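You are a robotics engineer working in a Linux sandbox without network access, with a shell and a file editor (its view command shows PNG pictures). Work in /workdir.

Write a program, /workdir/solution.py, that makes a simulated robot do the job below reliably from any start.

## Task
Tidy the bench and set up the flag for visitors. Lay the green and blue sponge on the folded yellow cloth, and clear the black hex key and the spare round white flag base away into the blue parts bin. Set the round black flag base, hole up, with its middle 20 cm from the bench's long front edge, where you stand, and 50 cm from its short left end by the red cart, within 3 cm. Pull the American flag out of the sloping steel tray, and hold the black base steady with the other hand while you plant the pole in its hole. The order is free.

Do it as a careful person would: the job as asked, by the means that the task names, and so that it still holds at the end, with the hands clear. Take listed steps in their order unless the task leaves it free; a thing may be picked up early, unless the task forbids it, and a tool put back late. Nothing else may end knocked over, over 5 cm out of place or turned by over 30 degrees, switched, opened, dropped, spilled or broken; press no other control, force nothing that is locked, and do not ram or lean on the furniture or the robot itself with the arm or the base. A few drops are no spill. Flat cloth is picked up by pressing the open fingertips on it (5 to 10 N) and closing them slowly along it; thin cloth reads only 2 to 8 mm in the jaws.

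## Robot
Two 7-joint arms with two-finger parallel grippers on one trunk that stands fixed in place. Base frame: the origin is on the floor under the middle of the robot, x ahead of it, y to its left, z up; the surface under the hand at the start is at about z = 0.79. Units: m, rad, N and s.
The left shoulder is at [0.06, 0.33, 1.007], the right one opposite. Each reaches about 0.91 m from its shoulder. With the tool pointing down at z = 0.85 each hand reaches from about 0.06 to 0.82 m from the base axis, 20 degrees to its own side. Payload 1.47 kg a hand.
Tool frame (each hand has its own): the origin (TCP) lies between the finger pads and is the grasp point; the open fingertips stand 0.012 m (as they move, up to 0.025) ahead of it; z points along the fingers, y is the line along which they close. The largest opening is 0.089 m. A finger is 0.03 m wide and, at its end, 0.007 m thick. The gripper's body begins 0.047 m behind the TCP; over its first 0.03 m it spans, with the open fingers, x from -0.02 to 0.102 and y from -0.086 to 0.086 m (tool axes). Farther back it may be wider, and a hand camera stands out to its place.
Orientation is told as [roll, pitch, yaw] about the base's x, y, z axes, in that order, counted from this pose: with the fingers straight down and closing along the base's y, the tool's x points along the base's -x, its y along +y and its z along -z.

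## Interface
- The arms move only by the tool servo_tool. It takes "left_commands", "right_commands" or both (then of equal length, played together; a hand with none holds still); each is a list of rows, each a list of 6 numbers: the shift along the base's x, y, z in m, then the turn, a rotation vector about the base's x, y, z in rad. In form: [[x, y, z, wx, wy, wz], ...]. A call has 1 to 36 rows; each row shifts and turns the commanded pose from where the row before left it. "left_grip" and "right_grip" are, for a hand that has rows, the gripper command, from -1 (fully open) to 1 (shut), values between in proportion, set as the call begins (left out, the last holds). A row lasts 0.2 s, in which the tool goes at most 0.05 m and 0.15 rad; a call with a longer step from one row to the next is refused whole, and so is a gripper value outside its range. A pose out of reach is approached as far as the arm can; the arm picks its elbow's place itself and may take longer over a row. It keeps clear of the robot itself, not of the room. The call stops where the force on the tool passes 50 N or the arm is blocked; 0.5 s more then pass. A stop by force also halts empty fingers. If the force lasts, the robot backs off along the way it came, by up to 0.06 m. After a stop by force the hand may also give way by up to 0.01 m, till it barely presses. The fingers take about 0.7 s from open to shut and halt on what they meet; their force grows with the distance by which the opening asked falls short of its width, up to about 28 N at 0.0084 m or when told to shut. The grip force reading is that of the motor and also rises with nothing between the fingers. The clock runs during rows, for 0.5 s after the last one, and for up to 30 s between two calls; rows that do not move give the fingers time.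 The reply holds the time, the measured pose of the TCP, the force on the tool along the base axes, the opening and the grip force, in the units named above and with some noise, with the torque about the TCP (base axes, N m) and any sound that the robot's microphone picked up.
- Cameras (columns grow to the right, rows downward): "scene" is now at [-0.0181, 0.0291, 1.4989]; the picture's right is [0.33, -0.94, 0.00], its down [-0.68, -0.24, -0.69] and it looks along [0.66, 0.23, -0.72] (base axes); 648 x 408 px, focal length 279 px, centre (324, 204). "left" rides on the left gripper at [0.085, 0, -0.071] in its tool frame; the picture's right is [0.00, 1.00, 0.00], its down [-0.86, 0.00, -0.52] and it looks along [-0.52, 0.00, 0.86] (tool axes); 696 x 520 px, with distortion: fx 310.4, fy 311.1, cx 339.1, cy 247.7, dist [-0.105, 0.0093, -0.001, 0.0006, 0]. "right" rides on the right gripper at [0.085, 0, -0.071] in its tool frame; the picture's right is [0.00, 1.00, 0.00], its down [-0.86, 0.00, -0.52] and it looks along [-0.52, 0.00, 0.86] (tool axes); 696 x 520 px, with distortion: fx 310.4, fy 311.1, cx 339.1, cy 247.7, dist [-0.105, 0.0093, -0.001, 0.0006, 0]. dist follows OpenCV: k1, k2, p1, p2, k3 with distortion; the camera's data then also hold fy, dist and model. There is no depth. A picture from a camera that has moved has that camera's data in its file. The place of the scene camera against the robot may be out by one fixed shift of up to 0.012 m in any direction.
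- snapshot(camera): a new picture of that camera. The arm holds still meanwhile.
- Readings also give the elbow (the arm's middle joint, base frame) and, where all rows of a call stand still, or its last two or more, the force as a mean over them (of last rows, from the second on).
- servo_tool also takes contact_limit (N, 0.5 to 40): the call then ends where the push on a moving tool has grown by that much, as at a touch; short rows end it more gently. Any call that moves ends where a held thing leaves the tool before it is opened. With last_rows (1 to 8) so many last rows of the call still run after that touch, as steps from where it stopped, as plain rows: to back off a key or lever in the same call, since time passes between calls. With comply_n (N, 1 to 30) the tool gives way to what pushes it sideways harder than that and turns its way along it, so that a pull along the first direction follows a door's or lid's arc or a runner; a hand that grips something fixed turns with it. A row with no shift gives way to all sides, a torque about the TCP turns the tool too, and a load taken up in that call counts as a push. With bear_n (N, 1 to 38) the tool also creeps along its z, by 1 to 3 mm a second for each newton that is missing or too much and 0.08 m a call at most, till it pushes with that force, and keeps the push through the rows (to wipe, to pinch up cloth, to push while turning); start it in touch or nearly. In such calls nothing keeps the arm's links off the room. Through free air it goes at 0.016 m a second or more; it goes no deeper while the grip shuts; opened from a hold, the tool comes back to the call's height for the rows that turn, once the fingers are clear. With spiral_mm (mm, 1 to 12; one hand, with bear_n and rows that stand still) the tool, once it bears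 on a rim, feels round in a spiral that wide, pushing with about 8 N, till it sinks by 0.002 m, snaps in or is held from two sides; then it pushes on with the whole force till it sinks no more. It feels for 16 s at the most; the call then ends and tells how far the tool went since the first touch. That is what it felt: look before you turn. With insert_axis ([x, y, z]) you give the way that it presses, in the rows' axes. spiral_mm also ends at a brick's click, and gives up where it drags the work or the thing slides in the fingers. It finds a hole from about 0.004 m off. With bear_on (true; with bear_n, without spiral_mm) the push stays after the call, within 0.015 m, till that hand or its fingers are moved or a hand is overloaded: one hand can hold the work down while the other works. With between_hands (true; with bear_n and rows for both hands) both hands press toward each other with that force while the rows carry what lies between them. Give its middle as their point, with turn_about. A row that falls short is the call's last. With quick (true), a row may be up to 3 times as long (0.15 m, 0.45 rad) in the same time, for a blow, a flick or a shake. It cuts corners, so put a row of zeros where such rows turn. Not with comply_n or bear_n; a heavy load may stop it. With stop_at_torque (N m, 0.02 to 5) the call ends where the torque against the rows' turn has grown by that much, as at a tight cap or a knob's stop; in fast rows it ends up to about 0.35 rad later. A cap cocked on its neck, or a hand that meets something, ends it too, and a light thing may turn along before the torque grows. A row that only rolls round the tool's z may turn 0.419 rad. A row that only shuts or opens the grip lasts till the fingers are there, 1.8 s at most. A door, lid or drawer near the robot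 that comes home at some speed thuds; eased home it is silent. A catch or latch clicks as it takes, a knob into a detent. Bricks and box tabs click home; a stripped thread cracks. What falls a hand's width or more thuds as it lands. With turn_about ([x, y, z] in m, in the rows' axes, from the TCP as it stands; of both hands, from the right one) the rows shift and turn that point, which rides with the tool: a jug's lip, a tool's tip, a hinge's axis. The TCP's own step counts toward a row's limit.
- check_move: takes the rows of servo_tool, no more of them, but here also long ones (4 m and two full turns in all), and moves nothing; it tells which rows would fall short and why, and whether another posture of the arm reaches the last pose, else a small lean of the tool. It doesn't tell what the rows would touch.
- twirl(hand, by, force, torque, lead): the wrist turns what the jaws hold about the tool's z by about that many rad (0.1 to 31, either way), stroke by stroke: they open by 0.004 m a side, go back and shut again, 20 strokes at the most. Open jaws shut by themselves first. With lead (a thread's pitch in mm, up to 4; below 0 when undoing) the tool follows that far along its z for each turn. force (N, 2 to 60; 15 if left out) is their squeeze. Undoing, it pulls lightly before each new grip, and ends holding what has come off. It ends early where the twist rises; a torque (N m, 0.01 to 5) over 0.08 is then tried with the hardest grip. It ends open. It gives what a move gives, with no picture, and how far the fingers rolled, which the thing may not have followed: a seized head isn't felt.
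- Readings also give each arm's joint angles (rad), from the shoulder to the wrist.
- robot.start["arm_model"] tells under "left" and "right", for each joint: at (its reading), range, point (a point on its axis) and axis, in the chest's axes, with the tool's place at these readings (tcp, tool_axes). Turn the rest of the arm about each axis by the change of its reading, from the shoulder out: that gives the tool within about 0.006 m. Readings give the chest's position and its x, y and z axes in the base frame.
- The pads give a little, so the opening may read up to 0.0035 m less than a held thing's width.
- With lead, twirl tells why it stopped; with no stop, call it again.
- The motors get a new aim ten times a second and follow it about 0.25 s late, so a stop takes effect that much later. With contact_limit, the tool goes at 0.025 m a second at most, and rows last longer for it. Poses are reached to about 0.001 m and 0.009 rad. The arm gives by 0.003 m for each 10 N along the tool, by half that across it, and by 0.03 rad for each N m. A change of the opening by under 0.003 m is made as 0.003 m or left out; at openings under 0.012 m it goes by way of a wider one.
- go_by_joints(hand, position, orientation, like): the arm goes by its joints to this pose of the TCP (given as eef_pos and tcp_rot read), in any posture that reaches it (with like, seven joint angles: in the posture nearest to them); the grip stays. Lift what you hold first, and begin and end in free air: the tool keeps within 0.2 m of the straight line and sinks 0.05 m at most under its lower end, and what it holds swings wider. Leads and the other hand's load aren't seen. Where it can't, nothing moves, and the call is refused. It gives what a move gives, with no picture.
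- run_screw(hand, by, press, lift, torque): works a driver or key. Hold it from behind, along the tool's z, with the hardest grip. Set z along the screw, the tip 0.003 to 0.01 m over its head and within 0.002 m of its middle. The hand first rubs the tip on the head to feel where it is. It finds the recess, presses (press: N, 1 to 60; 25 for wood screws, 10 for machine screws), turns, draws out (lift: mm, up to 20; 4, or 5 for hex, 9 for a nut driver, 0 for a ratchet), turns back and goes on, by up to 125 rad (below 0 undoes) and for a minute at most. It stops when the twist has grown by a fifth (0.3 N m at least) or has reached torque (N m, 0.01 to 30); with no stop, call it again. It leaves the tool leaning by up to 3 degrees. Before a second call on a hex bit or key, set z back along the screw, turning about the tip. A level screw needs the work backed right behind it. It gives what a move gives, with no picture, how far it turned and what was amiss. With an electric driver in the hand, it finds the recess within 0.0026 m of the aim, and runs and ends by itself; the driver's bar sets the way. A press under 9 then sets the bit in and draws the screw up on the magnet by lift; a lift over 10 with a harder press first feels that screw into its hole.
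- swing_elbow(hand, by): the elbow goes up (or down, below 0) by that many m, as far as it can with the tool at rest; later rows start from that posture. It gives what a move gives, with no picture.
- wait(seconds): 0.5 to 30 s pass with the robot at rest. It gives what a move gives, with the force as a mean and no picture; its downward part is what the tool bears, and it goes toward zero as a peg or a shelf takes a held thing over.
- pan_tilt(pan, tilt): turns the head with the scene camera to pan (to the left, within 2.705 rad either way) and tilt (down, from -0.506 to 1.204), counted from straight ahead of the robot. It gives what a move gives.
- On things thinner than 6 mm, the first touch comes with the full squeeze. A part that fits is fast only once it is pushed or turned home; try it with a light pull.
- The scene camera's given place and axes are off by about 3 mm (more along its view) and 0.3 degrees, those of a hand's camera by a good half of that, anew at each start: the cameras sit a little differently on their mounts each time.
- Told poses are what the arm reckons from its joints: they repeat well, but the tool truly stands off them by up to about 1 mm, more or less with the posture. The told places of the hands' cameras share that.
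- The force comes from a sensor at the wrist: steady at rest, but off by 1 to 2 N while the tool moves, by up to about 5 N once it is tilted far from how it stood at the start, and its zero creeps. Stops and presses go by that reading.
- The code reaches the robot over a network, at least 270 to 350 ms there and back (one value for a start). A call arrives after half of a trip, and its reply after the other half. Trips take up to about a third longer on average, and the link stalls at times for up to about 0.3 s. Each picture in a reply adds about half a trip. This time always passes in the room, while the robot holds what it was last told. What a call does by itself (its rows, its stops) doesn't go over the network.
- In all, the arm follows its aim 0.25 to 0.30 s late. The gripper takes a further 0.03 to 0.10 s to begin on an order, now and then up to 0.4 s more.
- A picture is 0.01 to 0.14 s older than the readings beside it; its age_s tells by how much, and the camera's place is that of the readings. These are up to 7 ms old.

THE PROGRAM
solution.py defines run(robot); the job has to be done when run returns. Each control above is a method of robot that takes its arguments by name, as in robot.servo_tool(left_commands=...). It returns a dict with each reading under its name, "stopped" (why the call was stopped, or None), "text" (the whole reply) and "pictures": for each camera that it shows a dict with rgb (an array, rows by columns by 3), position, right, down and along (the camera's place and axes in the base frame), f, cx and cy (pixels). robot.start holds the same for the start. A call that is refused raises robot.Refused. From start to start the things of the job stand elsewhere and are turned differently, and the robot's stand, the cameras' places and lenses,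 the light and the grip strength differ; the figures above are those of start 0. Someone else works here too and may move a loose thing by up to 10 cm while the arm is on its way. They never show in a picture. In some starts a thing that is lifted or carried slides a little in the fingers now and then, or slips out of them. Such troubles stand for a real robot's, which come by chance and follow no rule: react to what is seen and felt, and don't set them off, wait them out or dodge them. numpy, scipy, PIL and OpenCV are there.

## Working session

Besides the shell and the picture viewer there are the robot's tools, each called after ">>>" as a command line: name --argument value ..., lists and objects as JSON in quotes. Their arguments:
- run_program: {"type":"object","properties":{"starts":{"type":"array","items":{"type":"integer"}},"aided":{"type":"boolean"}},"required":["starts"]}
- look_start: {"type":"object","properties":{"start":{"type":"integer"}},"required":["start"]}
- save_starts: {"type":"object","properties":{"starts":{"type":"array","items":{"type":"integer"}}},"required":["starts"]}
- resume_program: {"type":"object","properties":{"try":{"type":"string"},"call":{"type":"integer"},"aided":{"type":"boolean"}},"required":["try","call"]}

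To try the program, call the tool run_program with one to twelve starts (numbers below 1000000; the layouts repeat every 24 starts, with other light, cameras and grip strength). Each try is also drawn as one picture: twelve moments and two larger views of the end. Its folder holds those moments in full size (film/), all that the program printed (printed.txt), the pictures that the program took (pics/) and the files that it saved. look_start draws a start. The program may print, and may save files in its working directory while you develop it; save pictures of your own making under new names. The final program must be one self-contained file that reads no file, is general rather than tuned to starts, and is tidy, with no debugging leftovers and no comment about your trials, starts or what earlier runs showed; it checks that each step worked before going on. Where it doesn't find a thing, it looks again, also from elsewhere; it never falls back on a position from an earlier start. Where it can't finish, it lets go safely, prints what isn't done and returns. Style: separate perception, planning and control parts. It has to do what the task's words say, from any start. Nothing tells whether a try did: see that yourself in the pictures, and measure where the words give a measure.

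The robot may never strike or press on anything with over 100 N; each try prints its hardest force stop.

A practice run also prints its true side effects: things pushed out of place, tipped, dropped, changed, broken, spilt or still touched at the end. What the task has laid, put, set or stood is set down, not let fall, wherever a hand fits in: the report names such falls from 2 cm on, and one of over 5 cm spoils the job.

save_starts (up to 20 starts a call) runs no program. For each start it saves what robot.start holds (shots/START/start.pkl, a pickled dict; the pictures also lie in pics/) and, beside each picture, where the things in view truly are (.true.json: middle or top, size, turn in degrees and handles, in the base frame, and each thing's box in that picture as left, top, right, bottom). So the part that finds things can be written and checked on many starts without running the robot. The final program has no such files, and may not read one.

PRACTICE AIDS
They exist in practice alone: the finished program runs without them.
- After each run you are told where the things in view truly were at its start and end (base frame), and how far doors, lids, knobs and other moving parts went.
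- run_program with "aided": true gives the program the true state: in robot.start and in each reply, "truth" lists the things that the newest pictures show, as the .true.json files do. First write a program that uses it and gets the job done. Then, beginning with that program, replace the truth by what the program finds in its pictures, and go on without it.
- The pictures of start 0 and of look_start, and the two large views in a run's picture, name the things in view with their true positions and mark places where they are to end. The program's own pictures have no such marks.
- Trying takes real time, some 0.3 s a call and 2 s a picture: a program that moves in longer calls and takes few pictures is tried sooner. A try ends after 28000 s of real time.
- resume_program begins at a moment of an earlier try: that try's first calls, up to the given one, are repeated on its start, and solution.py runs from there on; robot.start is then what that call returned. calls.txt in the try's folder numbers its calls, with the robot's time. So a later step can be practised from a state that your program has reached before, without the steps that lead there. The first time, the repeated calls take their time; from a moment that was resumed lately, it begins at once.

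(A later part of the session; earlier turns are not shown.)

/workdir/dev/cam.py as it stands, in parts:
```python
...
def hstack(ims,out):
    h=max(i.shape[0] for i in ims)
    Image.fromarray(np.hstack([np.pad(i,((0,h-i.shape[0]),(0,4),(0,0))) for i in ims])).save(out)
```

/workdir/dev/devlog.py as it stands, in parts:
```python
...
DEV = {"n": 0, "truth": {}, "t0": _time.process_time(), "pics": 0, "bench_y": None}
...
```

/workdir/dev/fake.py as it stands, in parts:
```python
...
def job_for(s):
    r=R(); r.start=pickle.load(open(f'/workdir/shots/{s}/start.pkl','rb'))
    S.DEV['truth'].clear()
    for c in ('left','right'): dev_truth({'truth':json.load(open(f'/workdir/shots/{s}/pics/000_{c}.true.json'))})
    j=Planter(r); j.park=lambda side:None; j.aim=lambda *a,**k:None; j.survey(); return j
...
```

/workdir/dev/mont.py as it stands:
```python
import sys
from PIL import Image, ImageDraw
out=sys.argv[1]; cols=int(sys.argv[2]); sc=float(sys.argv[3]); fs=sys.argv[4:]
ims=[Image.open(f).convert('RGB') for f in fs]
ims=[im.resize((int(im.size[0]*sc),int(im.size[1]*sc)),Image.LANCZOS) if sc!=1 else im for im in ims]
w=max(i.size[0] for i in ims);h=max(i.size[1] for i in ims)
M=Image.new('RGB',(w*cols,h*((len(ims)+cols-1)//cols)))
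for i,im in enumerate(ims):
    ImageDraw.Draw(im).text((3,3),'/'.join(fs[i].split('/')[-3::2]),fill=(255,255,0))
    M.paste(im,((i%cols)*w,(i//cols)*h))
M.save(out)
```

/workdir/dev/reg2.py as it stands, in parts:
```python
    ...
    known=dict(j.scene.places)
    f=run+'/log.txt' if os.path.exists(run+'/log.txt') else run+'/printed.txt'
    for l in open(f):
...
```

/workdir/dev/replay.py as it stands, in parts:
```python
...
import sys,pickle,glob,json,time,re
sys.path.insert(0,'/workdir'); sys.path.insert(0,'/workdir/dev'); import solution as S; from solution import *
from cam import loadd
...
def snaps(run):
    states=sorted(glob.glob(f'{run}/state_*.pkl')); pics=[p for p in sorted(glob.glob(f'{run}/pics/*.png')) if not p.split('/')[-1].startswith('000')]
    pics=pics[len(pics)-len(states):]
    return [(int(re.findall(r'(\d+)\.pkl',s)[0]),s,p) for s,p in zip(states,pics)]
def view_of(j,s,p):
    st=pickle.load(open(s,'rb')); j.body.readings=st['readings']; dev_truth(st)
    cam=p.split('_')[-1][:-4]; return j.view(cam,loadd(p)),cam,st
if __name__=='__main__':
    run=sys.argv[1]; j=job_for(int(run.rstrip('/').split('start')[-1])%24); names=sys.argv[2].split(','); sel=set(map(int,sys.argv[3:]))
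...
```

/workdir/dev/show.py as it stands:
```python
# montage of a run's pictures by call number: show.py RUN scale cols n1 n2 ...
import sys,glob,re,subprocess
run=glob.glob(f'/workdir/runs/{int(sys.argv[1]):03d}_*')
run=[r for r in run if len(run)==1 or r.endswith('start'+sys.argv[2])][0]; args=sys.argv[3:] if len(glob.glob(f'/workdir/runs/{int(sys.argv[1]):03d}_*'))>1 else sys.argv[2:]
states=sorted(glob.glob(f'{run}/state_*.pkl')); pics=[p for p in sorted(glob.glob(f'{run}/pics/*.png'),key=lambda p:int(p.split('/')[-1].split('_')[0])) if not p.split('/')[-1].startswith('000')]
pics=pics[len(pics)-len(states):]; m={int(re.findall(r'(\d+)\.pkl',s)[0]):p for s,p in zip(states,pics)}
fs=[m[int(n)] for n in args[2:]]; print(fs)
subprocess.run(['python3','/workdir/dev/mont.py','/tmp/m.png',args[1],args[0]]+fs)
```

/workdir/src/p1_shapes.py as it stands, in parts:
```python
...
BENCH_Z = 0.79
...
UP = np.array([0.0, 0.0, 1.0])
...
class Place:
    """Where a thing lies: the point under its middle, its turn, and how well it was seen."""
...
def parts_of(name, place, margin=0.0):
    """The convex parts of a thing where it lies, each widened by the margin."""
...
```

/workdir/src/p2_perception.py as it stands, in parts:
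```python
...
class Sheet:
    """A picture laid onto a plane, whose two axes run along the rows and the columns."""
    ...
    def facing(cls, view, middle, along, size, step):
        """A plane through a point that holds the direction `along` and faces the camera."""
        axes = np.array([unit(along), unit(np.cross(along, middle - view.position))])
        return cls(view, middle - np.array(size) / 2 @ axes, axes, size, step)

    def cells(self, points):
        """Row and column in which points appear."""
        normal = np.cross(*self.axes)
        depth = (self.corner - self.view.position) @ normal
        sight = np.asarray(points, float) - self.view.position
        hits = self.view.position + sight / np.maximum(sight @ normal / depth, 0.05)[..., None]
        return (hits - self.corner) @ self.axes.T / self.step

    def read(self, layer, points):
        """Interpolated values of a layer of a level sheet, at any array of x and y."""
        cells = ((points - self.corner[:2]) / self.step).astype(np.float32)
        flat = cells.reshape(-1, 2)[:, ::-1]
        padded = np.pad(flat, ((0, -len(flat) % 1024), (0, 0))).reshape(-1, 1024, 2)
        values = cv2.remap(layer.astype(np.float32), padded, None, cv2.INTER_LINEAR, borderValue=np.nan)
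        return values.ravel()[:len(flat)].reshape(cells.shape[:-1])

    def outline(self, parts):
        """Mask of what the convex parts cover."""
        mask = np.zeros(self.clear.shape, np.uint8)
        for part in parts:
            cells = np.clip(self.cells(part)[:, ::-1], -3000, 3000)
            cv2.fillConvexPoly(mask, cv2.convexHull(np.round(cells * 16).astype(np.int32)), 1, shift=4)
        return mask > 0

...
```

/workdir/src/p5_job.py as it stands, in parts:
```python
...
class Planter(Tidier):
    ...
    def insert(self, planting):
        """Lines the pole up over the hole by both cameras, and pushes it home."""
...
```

View /workdir/runs/031_start31/film.png

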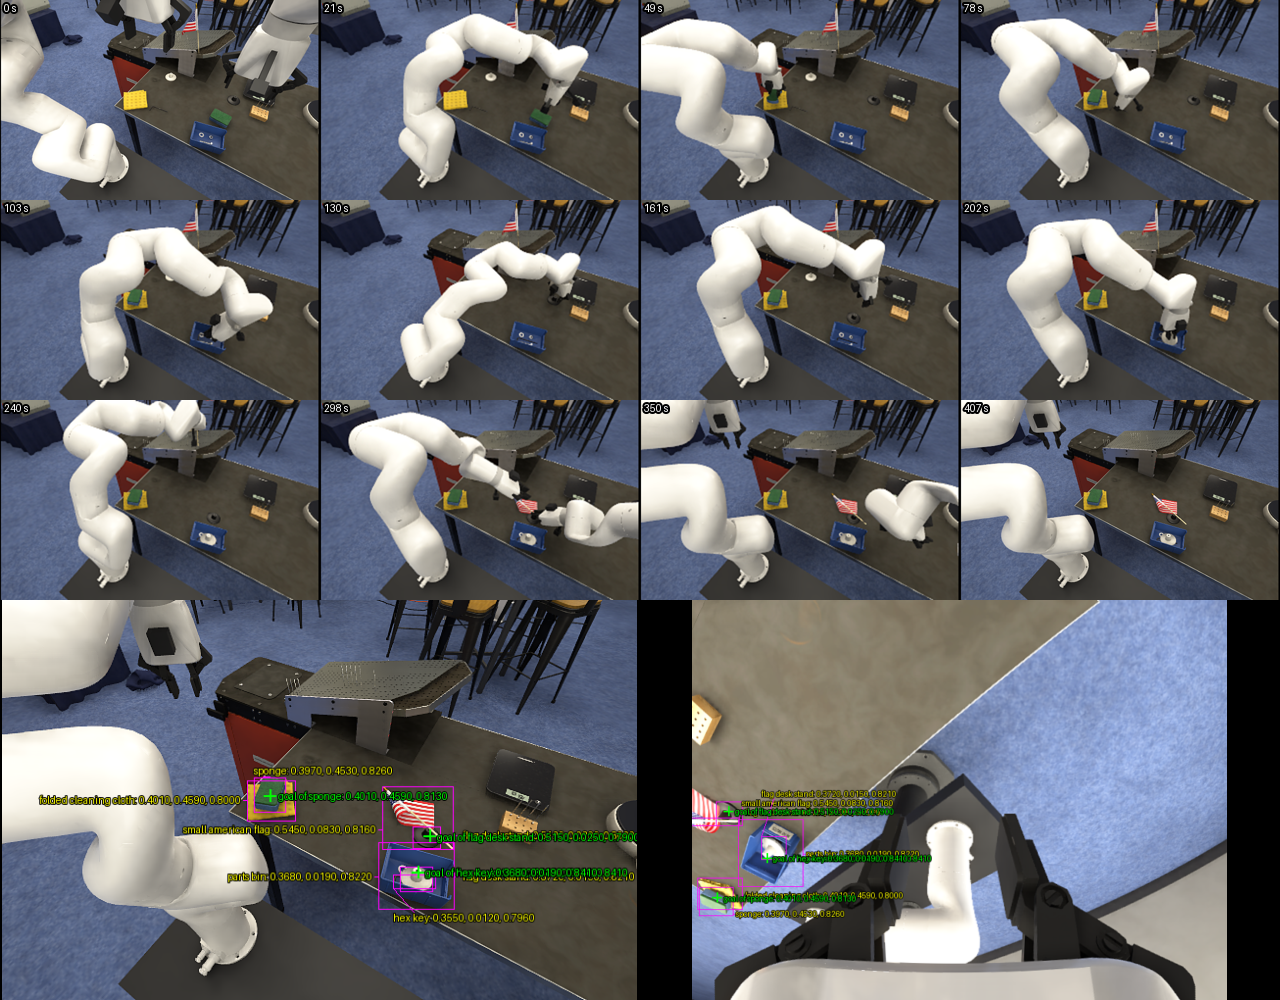

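```bash
cd /workdir; sed -n '/^\[ 9[0-9]\]/,/^\[12[0-2]\]/p' runs/031_start31/log.txt | cut -c1-230 | head -70; echo; sed -n '/^\[ 9[1-9]\]/,/^\[12[0-9]\]/p' runs/031_start27/log.txt | grep -v "servo\|go_by" | cut -c1-200 | head -50
```

```text
[ 90]    servo l  p [0.6892 0.2902 1.109 ] w 0.0048 gf 25.8 F [-0.3  0.  -0.5] t 242.3 cpu 22  
[ 90] PLAN steady right  cost 0.76 [0.5123 0.0271 0.837 ] z [ 0.25  0.69 -0.68] x [-0.23 -0.64 -0.73] back [-0.0188 -0.0517  0.08  ] q [0.29 0.04 0.23 2.34 1.42 0.49 1.22]
[ 90] PLAN plant left  cost 1.95 [0.5082 0.0364 0.9039] z [ 0.41 -0.72 -0.56] x [-0.28  0.48 -0.83] back [-0.0425  0.0736  0.085 ] q [ 0.43  0.03 -0.46  2.41 -1.64 -0.84 -2.25]
[ 90] REFUSED go_by_joints it found no way there; nothing moved
[ 90] REFUSED go_by_joints it found no way there; nothing moved
[ 91]    go_by l  p [0.6754 0.2441 1.0908] w 0.0048 gf 25.8 F [-1.5 -0.5 -2.1] t 247.6 cpu 25  
[ 92]    go_by l  p [0.6352 0.192  1.0632] w 0.0048 gf 25.4 F [-0.9  0.7  0.1] t 249.2 cpu 25  
[ 93]    go_by l  p [0.465  0.1103 0.9891] w 0.0048 gf 26.1 F [-0.4  0.  -0.5] t 251.2 cpu 25  
[ 94]    servo r {'right_grip': -0.03} p [ 0.3298 -0.5704  1.1575] w 0.0456 gf 0.0 F [ 0.1 -0.2  0. ] t 253.3 cpu 25  
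[ 95]    go_by r  p [ 0.5491 -0.2605  1.0588] w 0.0456 gf 0.1 F [-0.3  0.  -0.4] t 255.3 cpu 25  
[ 96]    go_by r  p [ 0.4944 -0.0249  0.9171] w 0.0456 gf 0.0 F [-0.6  0.   0.1] t 258.1 cpu 25  
[ 97]    snap right
[ 97] seen black [0.5105 0.0237 0.79  ] yaw 0 q 0.81 None err [-2.5 -5.3] tyaw -110.0 tilt 0
[ 98]    servo l  p [0.5054 0.0298 0.9888] w 0.0048 gf 25.9 F [-0.6  0.2 -0.7] t 260.9 cpu 26  
[ 99]    snap left
[100]    snap right
[100] pole line rival 0.0086 0.0438 0.66 seen 0.066 off 0.0005 slope -0.005
[100] pole line rival 0.0013 0.0452 0.69 seen 0.066 off 0.0013 slope 0.0
[100] tip 0.83 -0.0035 00000000000000000000000000000000002988777888888888888887777777777777888888
[100] pole held [0.5102 0.0259 0.8788] [-0.0039 -0.0089  1.    ] centre [0.5096 0.0247 1.0178] truth ([0.509, 0.023, 1.019], 0) [0.513, 0.029, 0.797]
[101]    servo r {'contact_limit': 4} p [0.508  0.0211 0.8376] w 0.0456 gf 0.0 F [-0.7 -0.2 -0.2] t 267.8 cpu 26  
[102]    servo r {'right_grip': 1.0} p [0.5082 0.0209 0.8379] w 0.0159 gf 27.8 F [-0.3 -0.1 -0.1] t 270.7 cpu 26  
[103]    servo l  p [0.4664 0.1115 0.9881] w 0.0048 gf 25.8 F [-0.4  0.3 -0.5] t 272.9 cpu 26  
[104]    snap left
[105]    snap right
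[105] base line -0.0022 peak 1.16
[105] base line 0.0013 peak 1.96
[105] base line -0.0 peak 1.2
[105] base line -0.0001 peak 1.97
[105] seen black [0.5087 0.0224 0.79  ] yaw 0 q 0.81 None err [-2.3 -7.6] tyaw -110.0 tilt 0
[105] base in sight 0.75
[106]    servo l  p [0.5042 0.0267 0.9931] w 0.0048 gf 25.5 F [-0.2  0.  -0.3] t 276.8 cpu 26  
[107]    servo l {'contact_limit': 3} p [0.5038 0.0265 0.9413] w 0.0048 gf 26.0 F [-0.5  0.2 -0.7] t 280.4 cpu 26  
[108]    snap left
[109]    snap right
[109] pole line rival 0.0 0.0367 0.56 seen 0.066 off 0.0002 slope 0.001
[109] pole line rival 0.0 0.0305 0.73 seen 0.042 off 0.0003 slope 0.001
[109] pole held [0.5081 0.0218 0.8313] [-0.0016  0.0049  1.    ] centre [0.5079 0.0225 0.9703] truth ([0.508, 0.019, 0.973], 0) [0.511, 0.03, 0.797]
[110]    servo l  p [0.5051 0.0271 0.9408] w 0.0048 gf 25.6 F [-0.6  0.  -0.2] t 282.7 cpu 26  
[111]    servo l {'contact_limit': 2} p [0.5049 0.0266 0.92  ] w 0.0048 gf 25.7 F [-0.5  0.4 -0.4] t 287.8 cpu 26  
[111] tap [ -0.0347   0.4813 -12.066 ]
[112]    servo l {'contact_limit': 5} p [0.5046 0.026  0.9059] w 0.0048 gf 25.6 F [-0.5 -0.5  0.7] t 291.3 cpu 26 STOP stopped in row 13 (left hand): the force on the tool changed by as much as was asked; the commanded pose now li
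[112] depth 0.02615759341544832 True
[113]    servo l {'left_grip': 0.24} p [0.505  0.0268 0.9058] w 0.0335 gf 0.0 F [ 1.   0.7 -0.4] t 293.2 cpu 26  
[114]    servo l  p [0.4789 0.0703 0.9354] w 0.034 gf 0.1 F [-0.6  0.1 -0.7] t 295.9 cpu 26  
[115]    servo l  p [0.4659 0.1107 0.989 ] w 0.034 gf 0.0 F [-0.4  0.1 -0.4] t 297.9 cpu 26  
[116]    servo r {'right_grip': -0.03} p [0.5083 0.0216 0.838 ] w 0.0456 gf 0.1 F [-0.4 -0.1  0.1] t 300.1 cpu 26  
[117]    servo r  p [0.5004 0.0008 0.8502] w 0.0456 gf 0.0 F [-0.3 -0.1 -0.5] t 302.2 cpu 26  
[118]    servo r  p [ 0.4931 -0.0244  0.9164] w 0.0456 gf 0.0 F [-0.4  0.  -0.4] t 304.1 cpu 26  
[119]    go_by l  p [0.5937 0.5669 1.1273] w 0.034 gf 0.1 F [-0.3  0.1  0. ] t 306.8 cpu 26  
[120]    go_by l  p [0.3301 0.5696 1.1574] w 0.034 gf 0.1 F [-0.8  0.2  0.5] t 309.4 cpu 26  

[ 91] PLAN steady right  cost 0.17 [ 0.5216 -0.0716  0.837 ] z [-0.47  0.56 -0.68] x [ 0.44 -0.52 -0.73] back [ 0.0354 -0.0421  0.08  ] q [0.12 0.62 0.   1.44 0.66 1.6  0.84]
[ 91] PLAN plant left  cost 2.37 [ 0.5117 -0.0659  0.904 ] z [ 0.7  -0.25 -0.67] x [-0.63  0.23 -0.74] back [-0.0799  0.0291  0.085 ] q [ 0.33 -0.18  0.45  2.41 -1.16  0.28 -1.65]
[ 96]    snap right
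[ 96] seen black [ 0.5155 -0.071   0.79  ] yaw 0 q 0.88 None err [-0.5 -4. ] tyaw -55.0 tilt 0
[ 98]    snap left
[ 99]    snap right
[ 99] pole line rival 0.0047 0.0474 0.72 seen 0.066 off 0.0008 slope 0.0
[ 99] pole line rival 0.0034 0.0395 0.6 seen 0.066 off 0.0038 slope -0.004
[ 99] tip 0.76 -0.004 00000000000000000000000000000000004777777777777777777777777777777777777777
[ 99] pole held [ 0.5049 -0.0671  0.8787] [ 0.0082 -0.0032  1.    ] centre [ 0.5061 -0.0676  1.0177] truth ([0.515, -0.071, 1.019], 1) [0.516, -0.067, 0.797]
[103]    snap left
[104]    snap right
[104] base line 0.0014 peak 1.88
[104] base line 0.0046 peak 1.78
[104] base line -0.0001 peak 1.84
[104] base line -0.0003 peak 1.86
[104] seen black [ 0.505  -0.0657  0.79  ] yaw 0 q 0.88 None err [-8.   4.3] tyaw -55.0 tilt 0
[104] base in sight 0.8333333333333334
[108] PRINT With the flag: the black base is not where it was held.
[108] PLAN steady right  cost 0.36 [ 0.5174 -0.0733  0.837 ] z [-0.47  0.56 -0.68] x [ 0.44 -0.52 -0.73] back [ 0.0354 -0.0421  0.08  ] q [-0.31  0.68  0.6   1.49  0.36  1.47  1.01]
[108] PLAN plant left  cost 1.94 [ 0.5161 -0.0714  0.9076] z [ 0.74  0.13 -0.66] x [-0.65 -0.12 -0.75] back [-0.0837 -0.0148  0.085 ] q [ 0.2   0.22  0.97  1.99 -1.17  1.14 -1.21]
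[116]    snap right
[116] seen black [ 0.513  -0.0735  0.79  ] yaw 0 q 0.85 None err [-0.  -3.5] tyaw -55.0 tilt 0
[118]    snap left
[119]    snap right
[119] pole line rival 0.0031 0.0398 0.6 seen 0.066 off -0.0007 slope 0.0
[119] pole line rival 0.0006 0.0393 0.59 seen 0.066 off -0.0039 slope 0.006
[119] tip 0.75 0.0005 00000000000000000000000000000000000004777777777777777777777777777777777777
[119] pole held [ 0.5191 -0.0731  0.8827] [-0.0077  0.0008  1.    ] centre [ 0.5181 -0.073   1.0217] truth ([0.523, -0.072, 1.022], 0) [0.513, -0.07, 0.797]
```

```bash
cd /workdir; python3 dev/show.py 31 31 0.9 2 104 105 108 109; cp /tmp/m.png /tmp/m1.png; python3 dev/show.py 31 27 0.9 2 98 99 103 104
```

```text
['/workdir/runs/031_start31/pics/133_left.png', '/workdir/runs/031_start31/pics/134_right.png', '/workdir/runs/031_start31/pics/137_left.png', '/workdir/runs/031_start31/pics/138_right.png']
['/workdir/runs/031_start27/pics/127_left.png', '/workdir/runs/031_start27/pics/128_right.png', '/workdir/runs/031_start27/pics/132_left.png', '/workdir/runs/031_start27/pics/133_right.png']
```

View /tmp/m1.png

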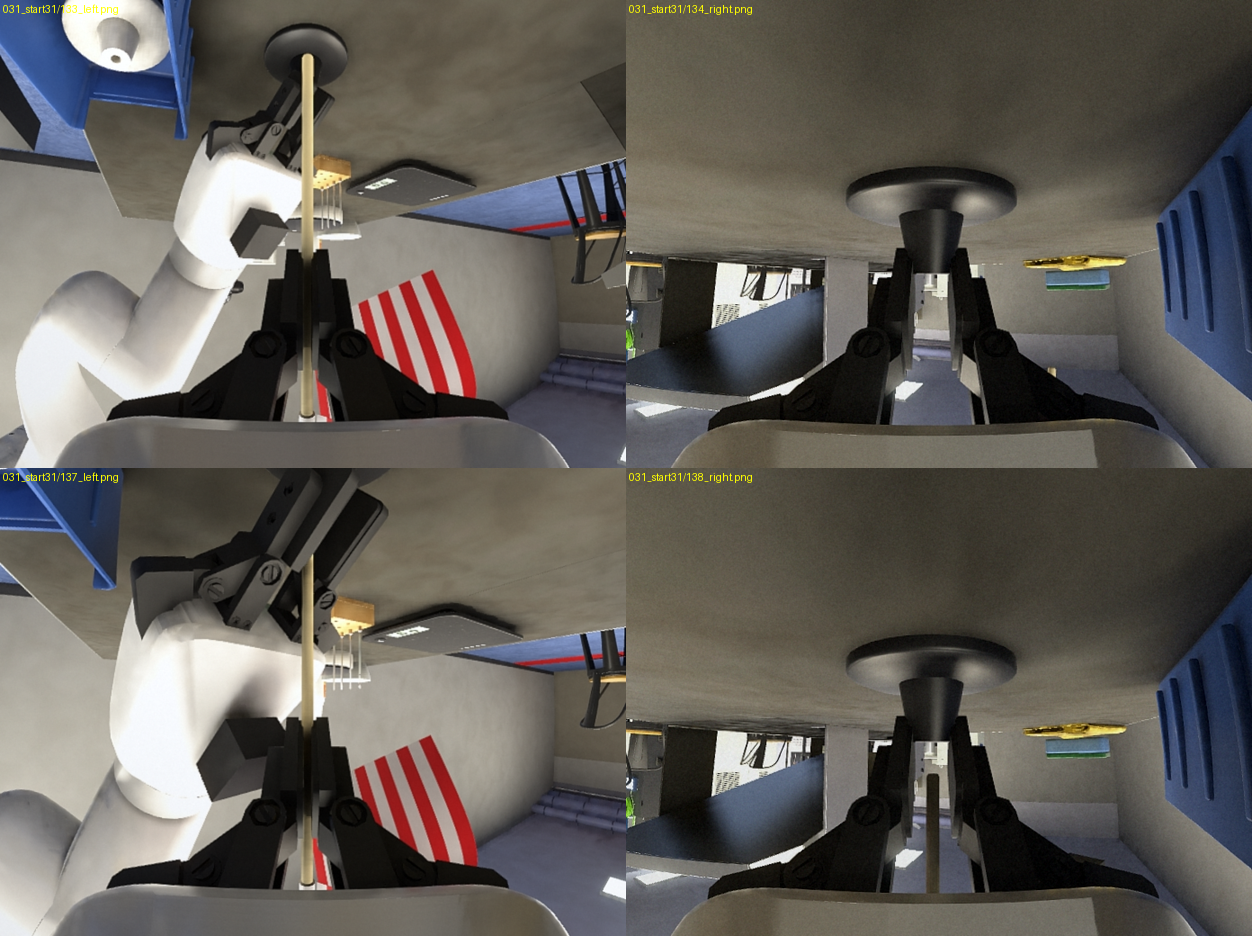

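View /tmp/m.png

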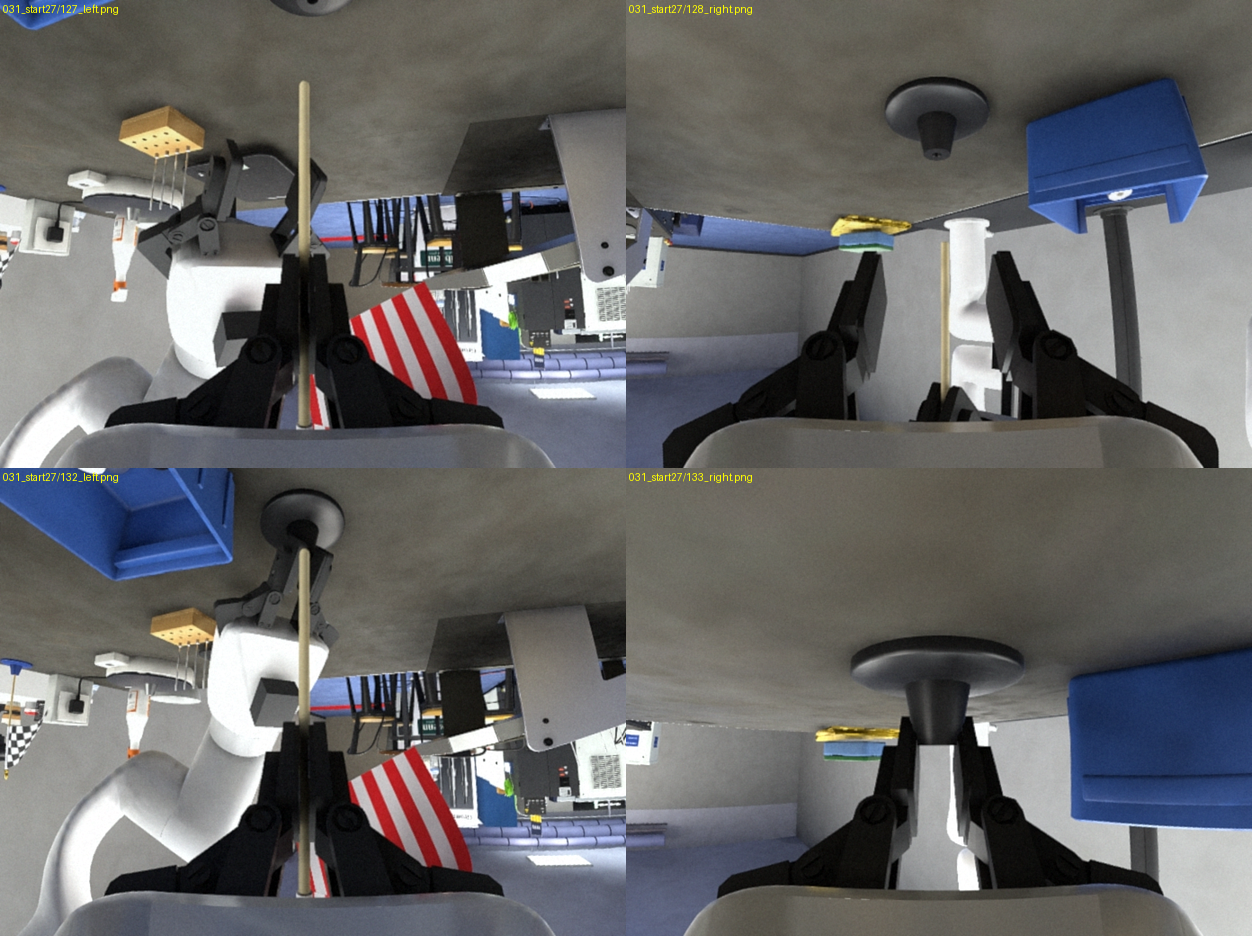

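```bash
cd /workdir; cat > dev/t_base.py <<'EOF'
# replays the base sightings of runs: t_base.py RUNS...
import sys; sys.path.insert(0,'/workdir/dev')
from replay import *
import builtins,os
P=builtins.print
S.dev_log=lambda *a:None
def cases(run):
    log=open(run+'/log.txt' if os.path.exists(run+'/log.txt') else run+'/printed.txt').read().split('\n'); prior=None
    for i,l in enumerate(log):
        m=re.match(r'\[ *(\d+)\] seen black \[ *(\S+) +(\S+) ',l)
        if m:
            if 'base line' in log[i-1]: yield int(m[1]),prior,np.array([float(m[2]),float(m[3]),BENCH_Z])
            prior=np.array([float(m[2]),float(m[3]),BENCH_Z])
if __name__=='__main__':
  tiles=[]
  for run in sys.argv[1:]:
    j=job_for(int(run.rstrip('/').split('start')[-1])%24); sn={n:(s,p) for n,s,p in snaps(run)}
    for n,prior,old in cases(run):
        v,cam,st=view_of(j,*sn[n-1]); hole=np.array(S.DEV['truth']['hole']['top'])
        sheet=Sheet.facing(v,prior+UP*0.015,UP,(0.17,0.11),0.0004)
        near=cv2.dilate(sheet.outline(parts_of("black",Place(prior))[:1]).astype(np.uint8),np.ones((27,27),np.uint8))
        im=np.clip(128+sheet.light*110,0,255).astype(np.uint8); im=np.dstack([im]*3); im[~sheet.clear]//=np.uint8(2); im[...,0][near==0]//=2
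        c=sheet.cells(hole).astype(int); cv2.circle(im,(int(c[1]),int(c[0])),2,(0,0,255),-1)
        cv2.putText(im,f'{run[-8:]} {n}',(2,12),0,0.45,(0,255,255)); tiles.append(im[::-1][60:380].copy() if 0 else im[:380])
  while len(tiles)%5: tiles.append(tiles[0]*0)
  cv2.imwrite('/tmp/m.png',np.vstack([np.hstack(tiles[i:i+5]) for i in range(0,len(tiles),5)]))
EOF
python3 dev/t_base.py runs/031_* 2>&1 | grep -v '^\['; grep -h "base line" runs/031_*/log.txt | awk 'NR%4==1' | head -20
```

```text
[112] base line -0.0003 peak 2.18
[104] base line -0.0041 peak 1.58
[115] base line -0.0004 peak 1.93
[104] base line 0.0014 peak 1.88
[124] base line 0.0029 peak 1.15
[118] base line 0.0027 peak 1.97
[111] base line 0.0027 peak 2.24
[105] base line -0.0014 peak 2.17
[105] base line -0.0022 peak 1.16
[111] base line 0.0027 peak 2.0
[108] base line 0.0054 peak 1.43
[140] base line 0.0028 peak 1.49
[104] base line 0.0004 peak 1.78
```

View /tmp/m.png

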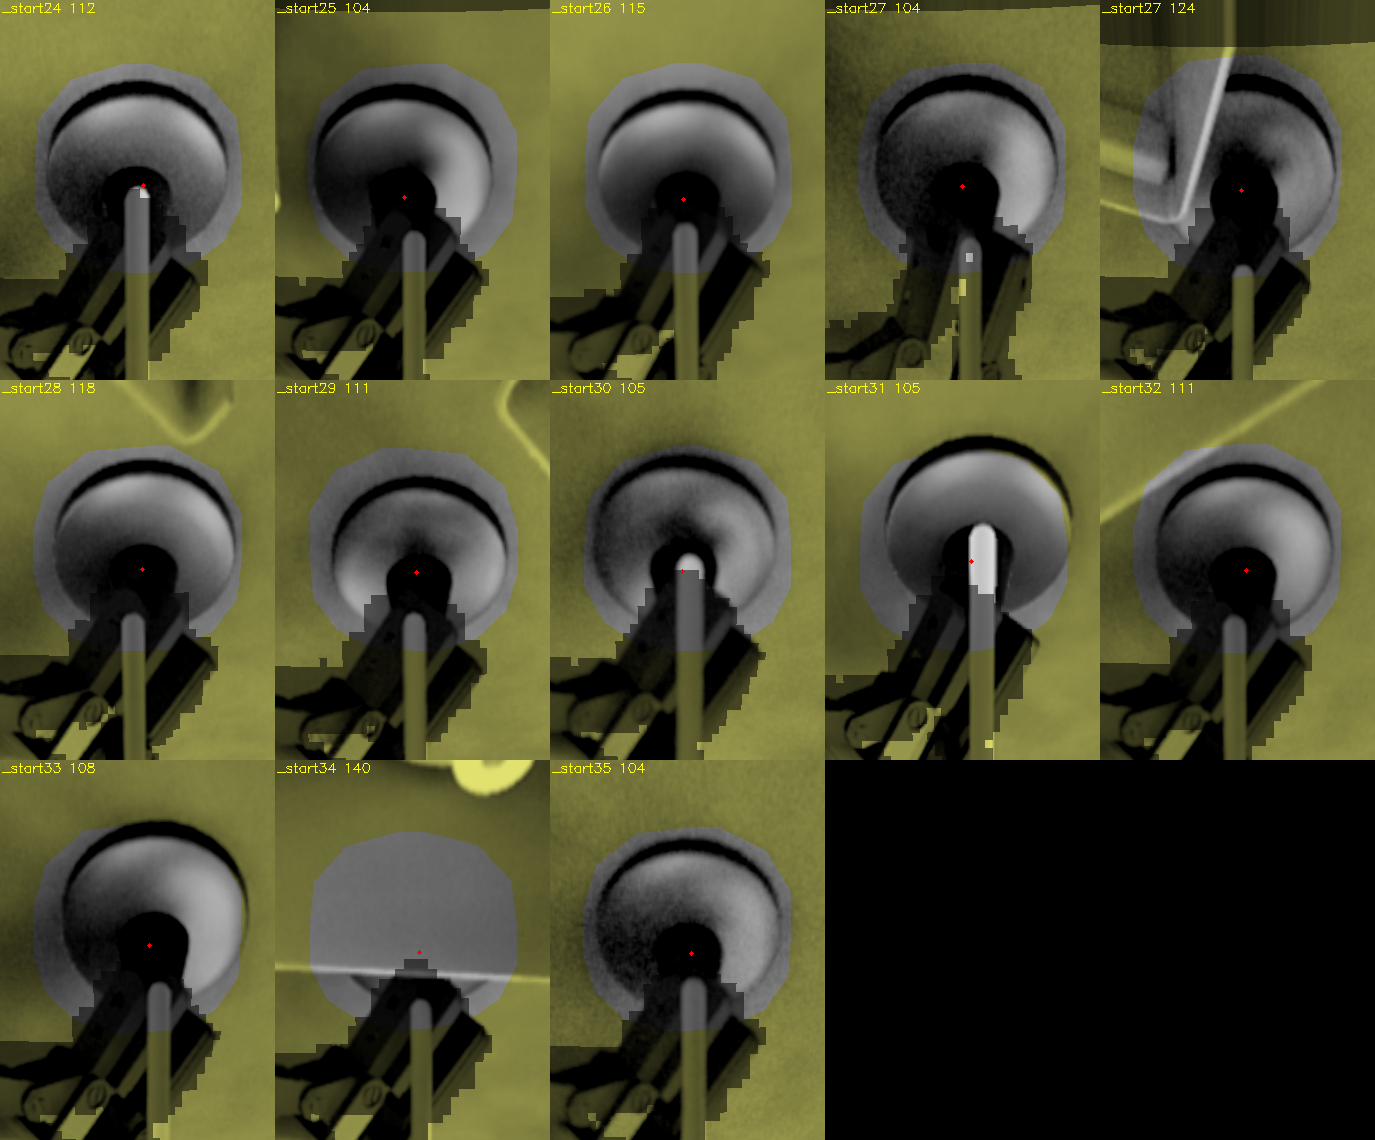

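```bash
cd /workdir; sed -n '1,/^\[ 22\]/p' runs/031_start33/log.txt | cut -c1-200; python3 dev/show.py 31 33 0.9 2 6 9 14 21
```

```text
[  0] bench [0.2603 0.4905 0.79  ] -0.25 goal [ 0.4621 -0.0144  0.79  ]
[  0] seen bin [ 0.3515 -0.1721  0.79  ] yaw 207 q 0.95 None err [-2.5  0.9] tyaw -63.0 tilt 0
[  0] seen cloth [0.5314 0.3955 0.79  ] yaw 32 q 0.96 None err [-1.6  0.5] tyaw -147.0 tilt 0
[  0] seen block [ 0.5756 -0.2846  0.79  ] yaw -1 q 0.47 None 
[  0] seen scale [ 0.7696 -0.2642  0.79  ] yaw 0 q 0.92 None 
[  0] seen sponge [0.7825 0.0284 0.79  ] yaw 137 q 0.97 (0.089, 0.06, 0.032) err [-0.5  3.4] tyaw None tilt None
[  0] seen white [0.5794 0.2573 0.79  ] yaw 0 q 0.97 None err [-0.6  5.3] tyaw -90.0 tilt 0
[  0] seen black [ 0.6089 -0.0802  0.79  ] yaw 0 q 0.94 None err [-4.1  3.8] tyaw -86.0 tilt 0
[  0] seen key [0.3829 0.2363 0.79  ] yaw 74 q 1.00 1 err [-1.6  1.8] tyaw 73.0 tilt 0
[  1]    go_by l  p [0.3293 0.5707 1.1564] w 0.0887 gf 0.0 F [0.  0.  0.1] t 7.7 cpu 4  
[  2]    go_by r  p [ 0.3299 -0.5704  1.1562] w 0.0887 gf 0.1 F [ 0.4 -0.2 -0.3] t 11.3 cpu 4  
[  2] PLAN sponge left  cost 2.5 [0.78   0.0233 0.8267] z [ 0.39  0.06 -0.92] x [ 0.71 -0.65  0.26] back [-0.0558 -0.0087  0.11  ] q [ 0.86  0.82 -0.58  1.18  0.21  0.9  -0.3 ]
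[  3]    servo l {'left_grip': -0.89} p [0.3303 0.57   1.1571] w 0.084 gf 0.0 F [0.  0.  0.2] t 14.1 cpu 5  
[  4]    go_by l  p [0.4218 0.0326 0.996 ] w 0.084 gf 0.2 F [-1.7 -1.   0.4] t 19.5 cpu 7  
[  5]    go_by l  p [0.7243 0.0162 0.937 ] w 0.084 gf 0.0 F [ 0.5 -0.4  0.4] t 21.7 cpu 7  
[  6]    snap left
[  6] seen sponge [0.7826 0.0242 0.79  ] yaw 140 q 0.92 (0.089, 0.06, 0.032) err [-0.4 -0.8] tyaw None tilt None
[  7]    servo l  p [0.7245 0.0088 0.9361] w 0.084 gf 0.0 F [0.7 0.3 0.3] t 24.1 cpu 7  
[  8]    servo l {'contact_limit': 4} p [0.7807 0.0179 0.8286] w 0.084 gf 0.0 F [ 0.8 -0.1  0. ] t 31.2 cpu 7  
[  9]    snap left
[  9] rate sponge 0.922397476340694
[ 10]    servo l {'left_grip': 0.26} p [0.7804 0.0166 0.8318] w 0.0357 gf 6.0 F [-0.1 -1.3  4.3] t 34.9 cpu 8  
[ 11]    servo l  p [0.7739 0.0175 0.8396] w 0.0347 gf 4.2 F [ 0.9 -0.3  0.2] t 36.6 cpu 8  
[ 11] route [3 3 3 3 3 3 3 3 3 3 3 3 3 3 3 3 3 3 3 3 3 3 3 5 5 5 5 5 5 5]
[ 11] route ends at [ 1.2   0.48 -1.25  2.15  0.05  0.83  0.7 ]
[ 11] PLAN sponge low left  cost 0.32 [0.5385 0.3921 0.8498] z [-0.01  0.41 -0.91] x [0.74 0.62 0.27] back [0.   0.   0.12] q [ 0.02  0.06  0.03  2.   -0.46  1.15  1.  ]
[ 12]    servo l  p [0.555  0.1836 0.8619] w 0.0343 gf 3.0 F [ 0.7 -0.4 -0.1] t 46.3 cpu 9  
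[ 13]    servo l  p [0.5386 0.3903 0.8769] w 0.0343 gf 3.8 F [ 0.2 -0.4 -0.5] t 52.5 cpu 9  
[ 13] arrived at [ 1.22  0.51 -1.27  2.15  0.09  0.83  0.67]
[ 14]    snap left
[ 14] rate cloth 0.895778364116095
[ 15]    servo l  p [0.5385 0.3922 0.877 ] w 0.0343 gf 2.6 F [ 0.6 -0.6 -0.2] t 54.1 cpu 9  
[ 16]    servo l {'contact_limit': 4} p [0.5388 0.3923 0.8748] w 0.0343 gf 2.8 F [ 0.2 -0.4  0. ] t 55.2 cpu 9  
[ 17]    servo l {'contact_limit': 2.5} p [0.5393 0.3916 0.8567] w 0.0343 gf 3.1 F [ 0.2 -0.8  2. ] t 59.0 cpu 9 STOP stopped in row 15 (left hand): the force on the tool changed by as much as was ask
[ 17] set down at 0.0069
[ 18]    servo l {'left_grip': -0.71} p [0.5388 0.3916 0.8568] w 0.0762 gf 0.3 F [ 0.2 -0.1 -0.2] t 61.0 cpu 9  
[ 19]    servo l  p [0.5383 0.3923 0.8866] w 0.0762 gf 0.1 F [ 0.6 -0.3 -0.3] t 62.8 cpu 9  
[ 20]    servo l  p [0.539  0.3914 0.97  ] w 0.0762 gf 0.1 F [ 0.5 -0.1 -0.4] t 64.2 cpu 9  
[ 21]    snap left
[ 21] rate cloth 0.8834319526627219
[ 21] seen sponge [0.5045 0.4122 0.808 ] yaw 29 q 0.93 (0.089, 0.06, 0.032) err [-1.5 -1.8] tyaw None tilt None
[ 21] PLAN key left  cost 0.06 [0.3854 0.2448 0.8197] z [-0.11 -0.36 -0.93] x [ 0.26  0.89 -0.37] back [0.   0.   0.11] q [ 0.17 -0.35 -0.13  2.52  0.37  1.09  1.14]
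[ 22]    servo l {'left_grip': 0.42} p [0.5389 0.3913 0.9697] w 0.0255 gf 0.0 F [ 0.5 -0.5 -0.3] t 70.0 cpu 12  
['/workdir/runs/031_start33/pics/009_left.png', '/workdir/runs/031_start33/pics/013_left.png', '/workdir/runs/031_start33/pics/021_left.png', '/workdir/runs/031_start33/pics/030_left.png']
```

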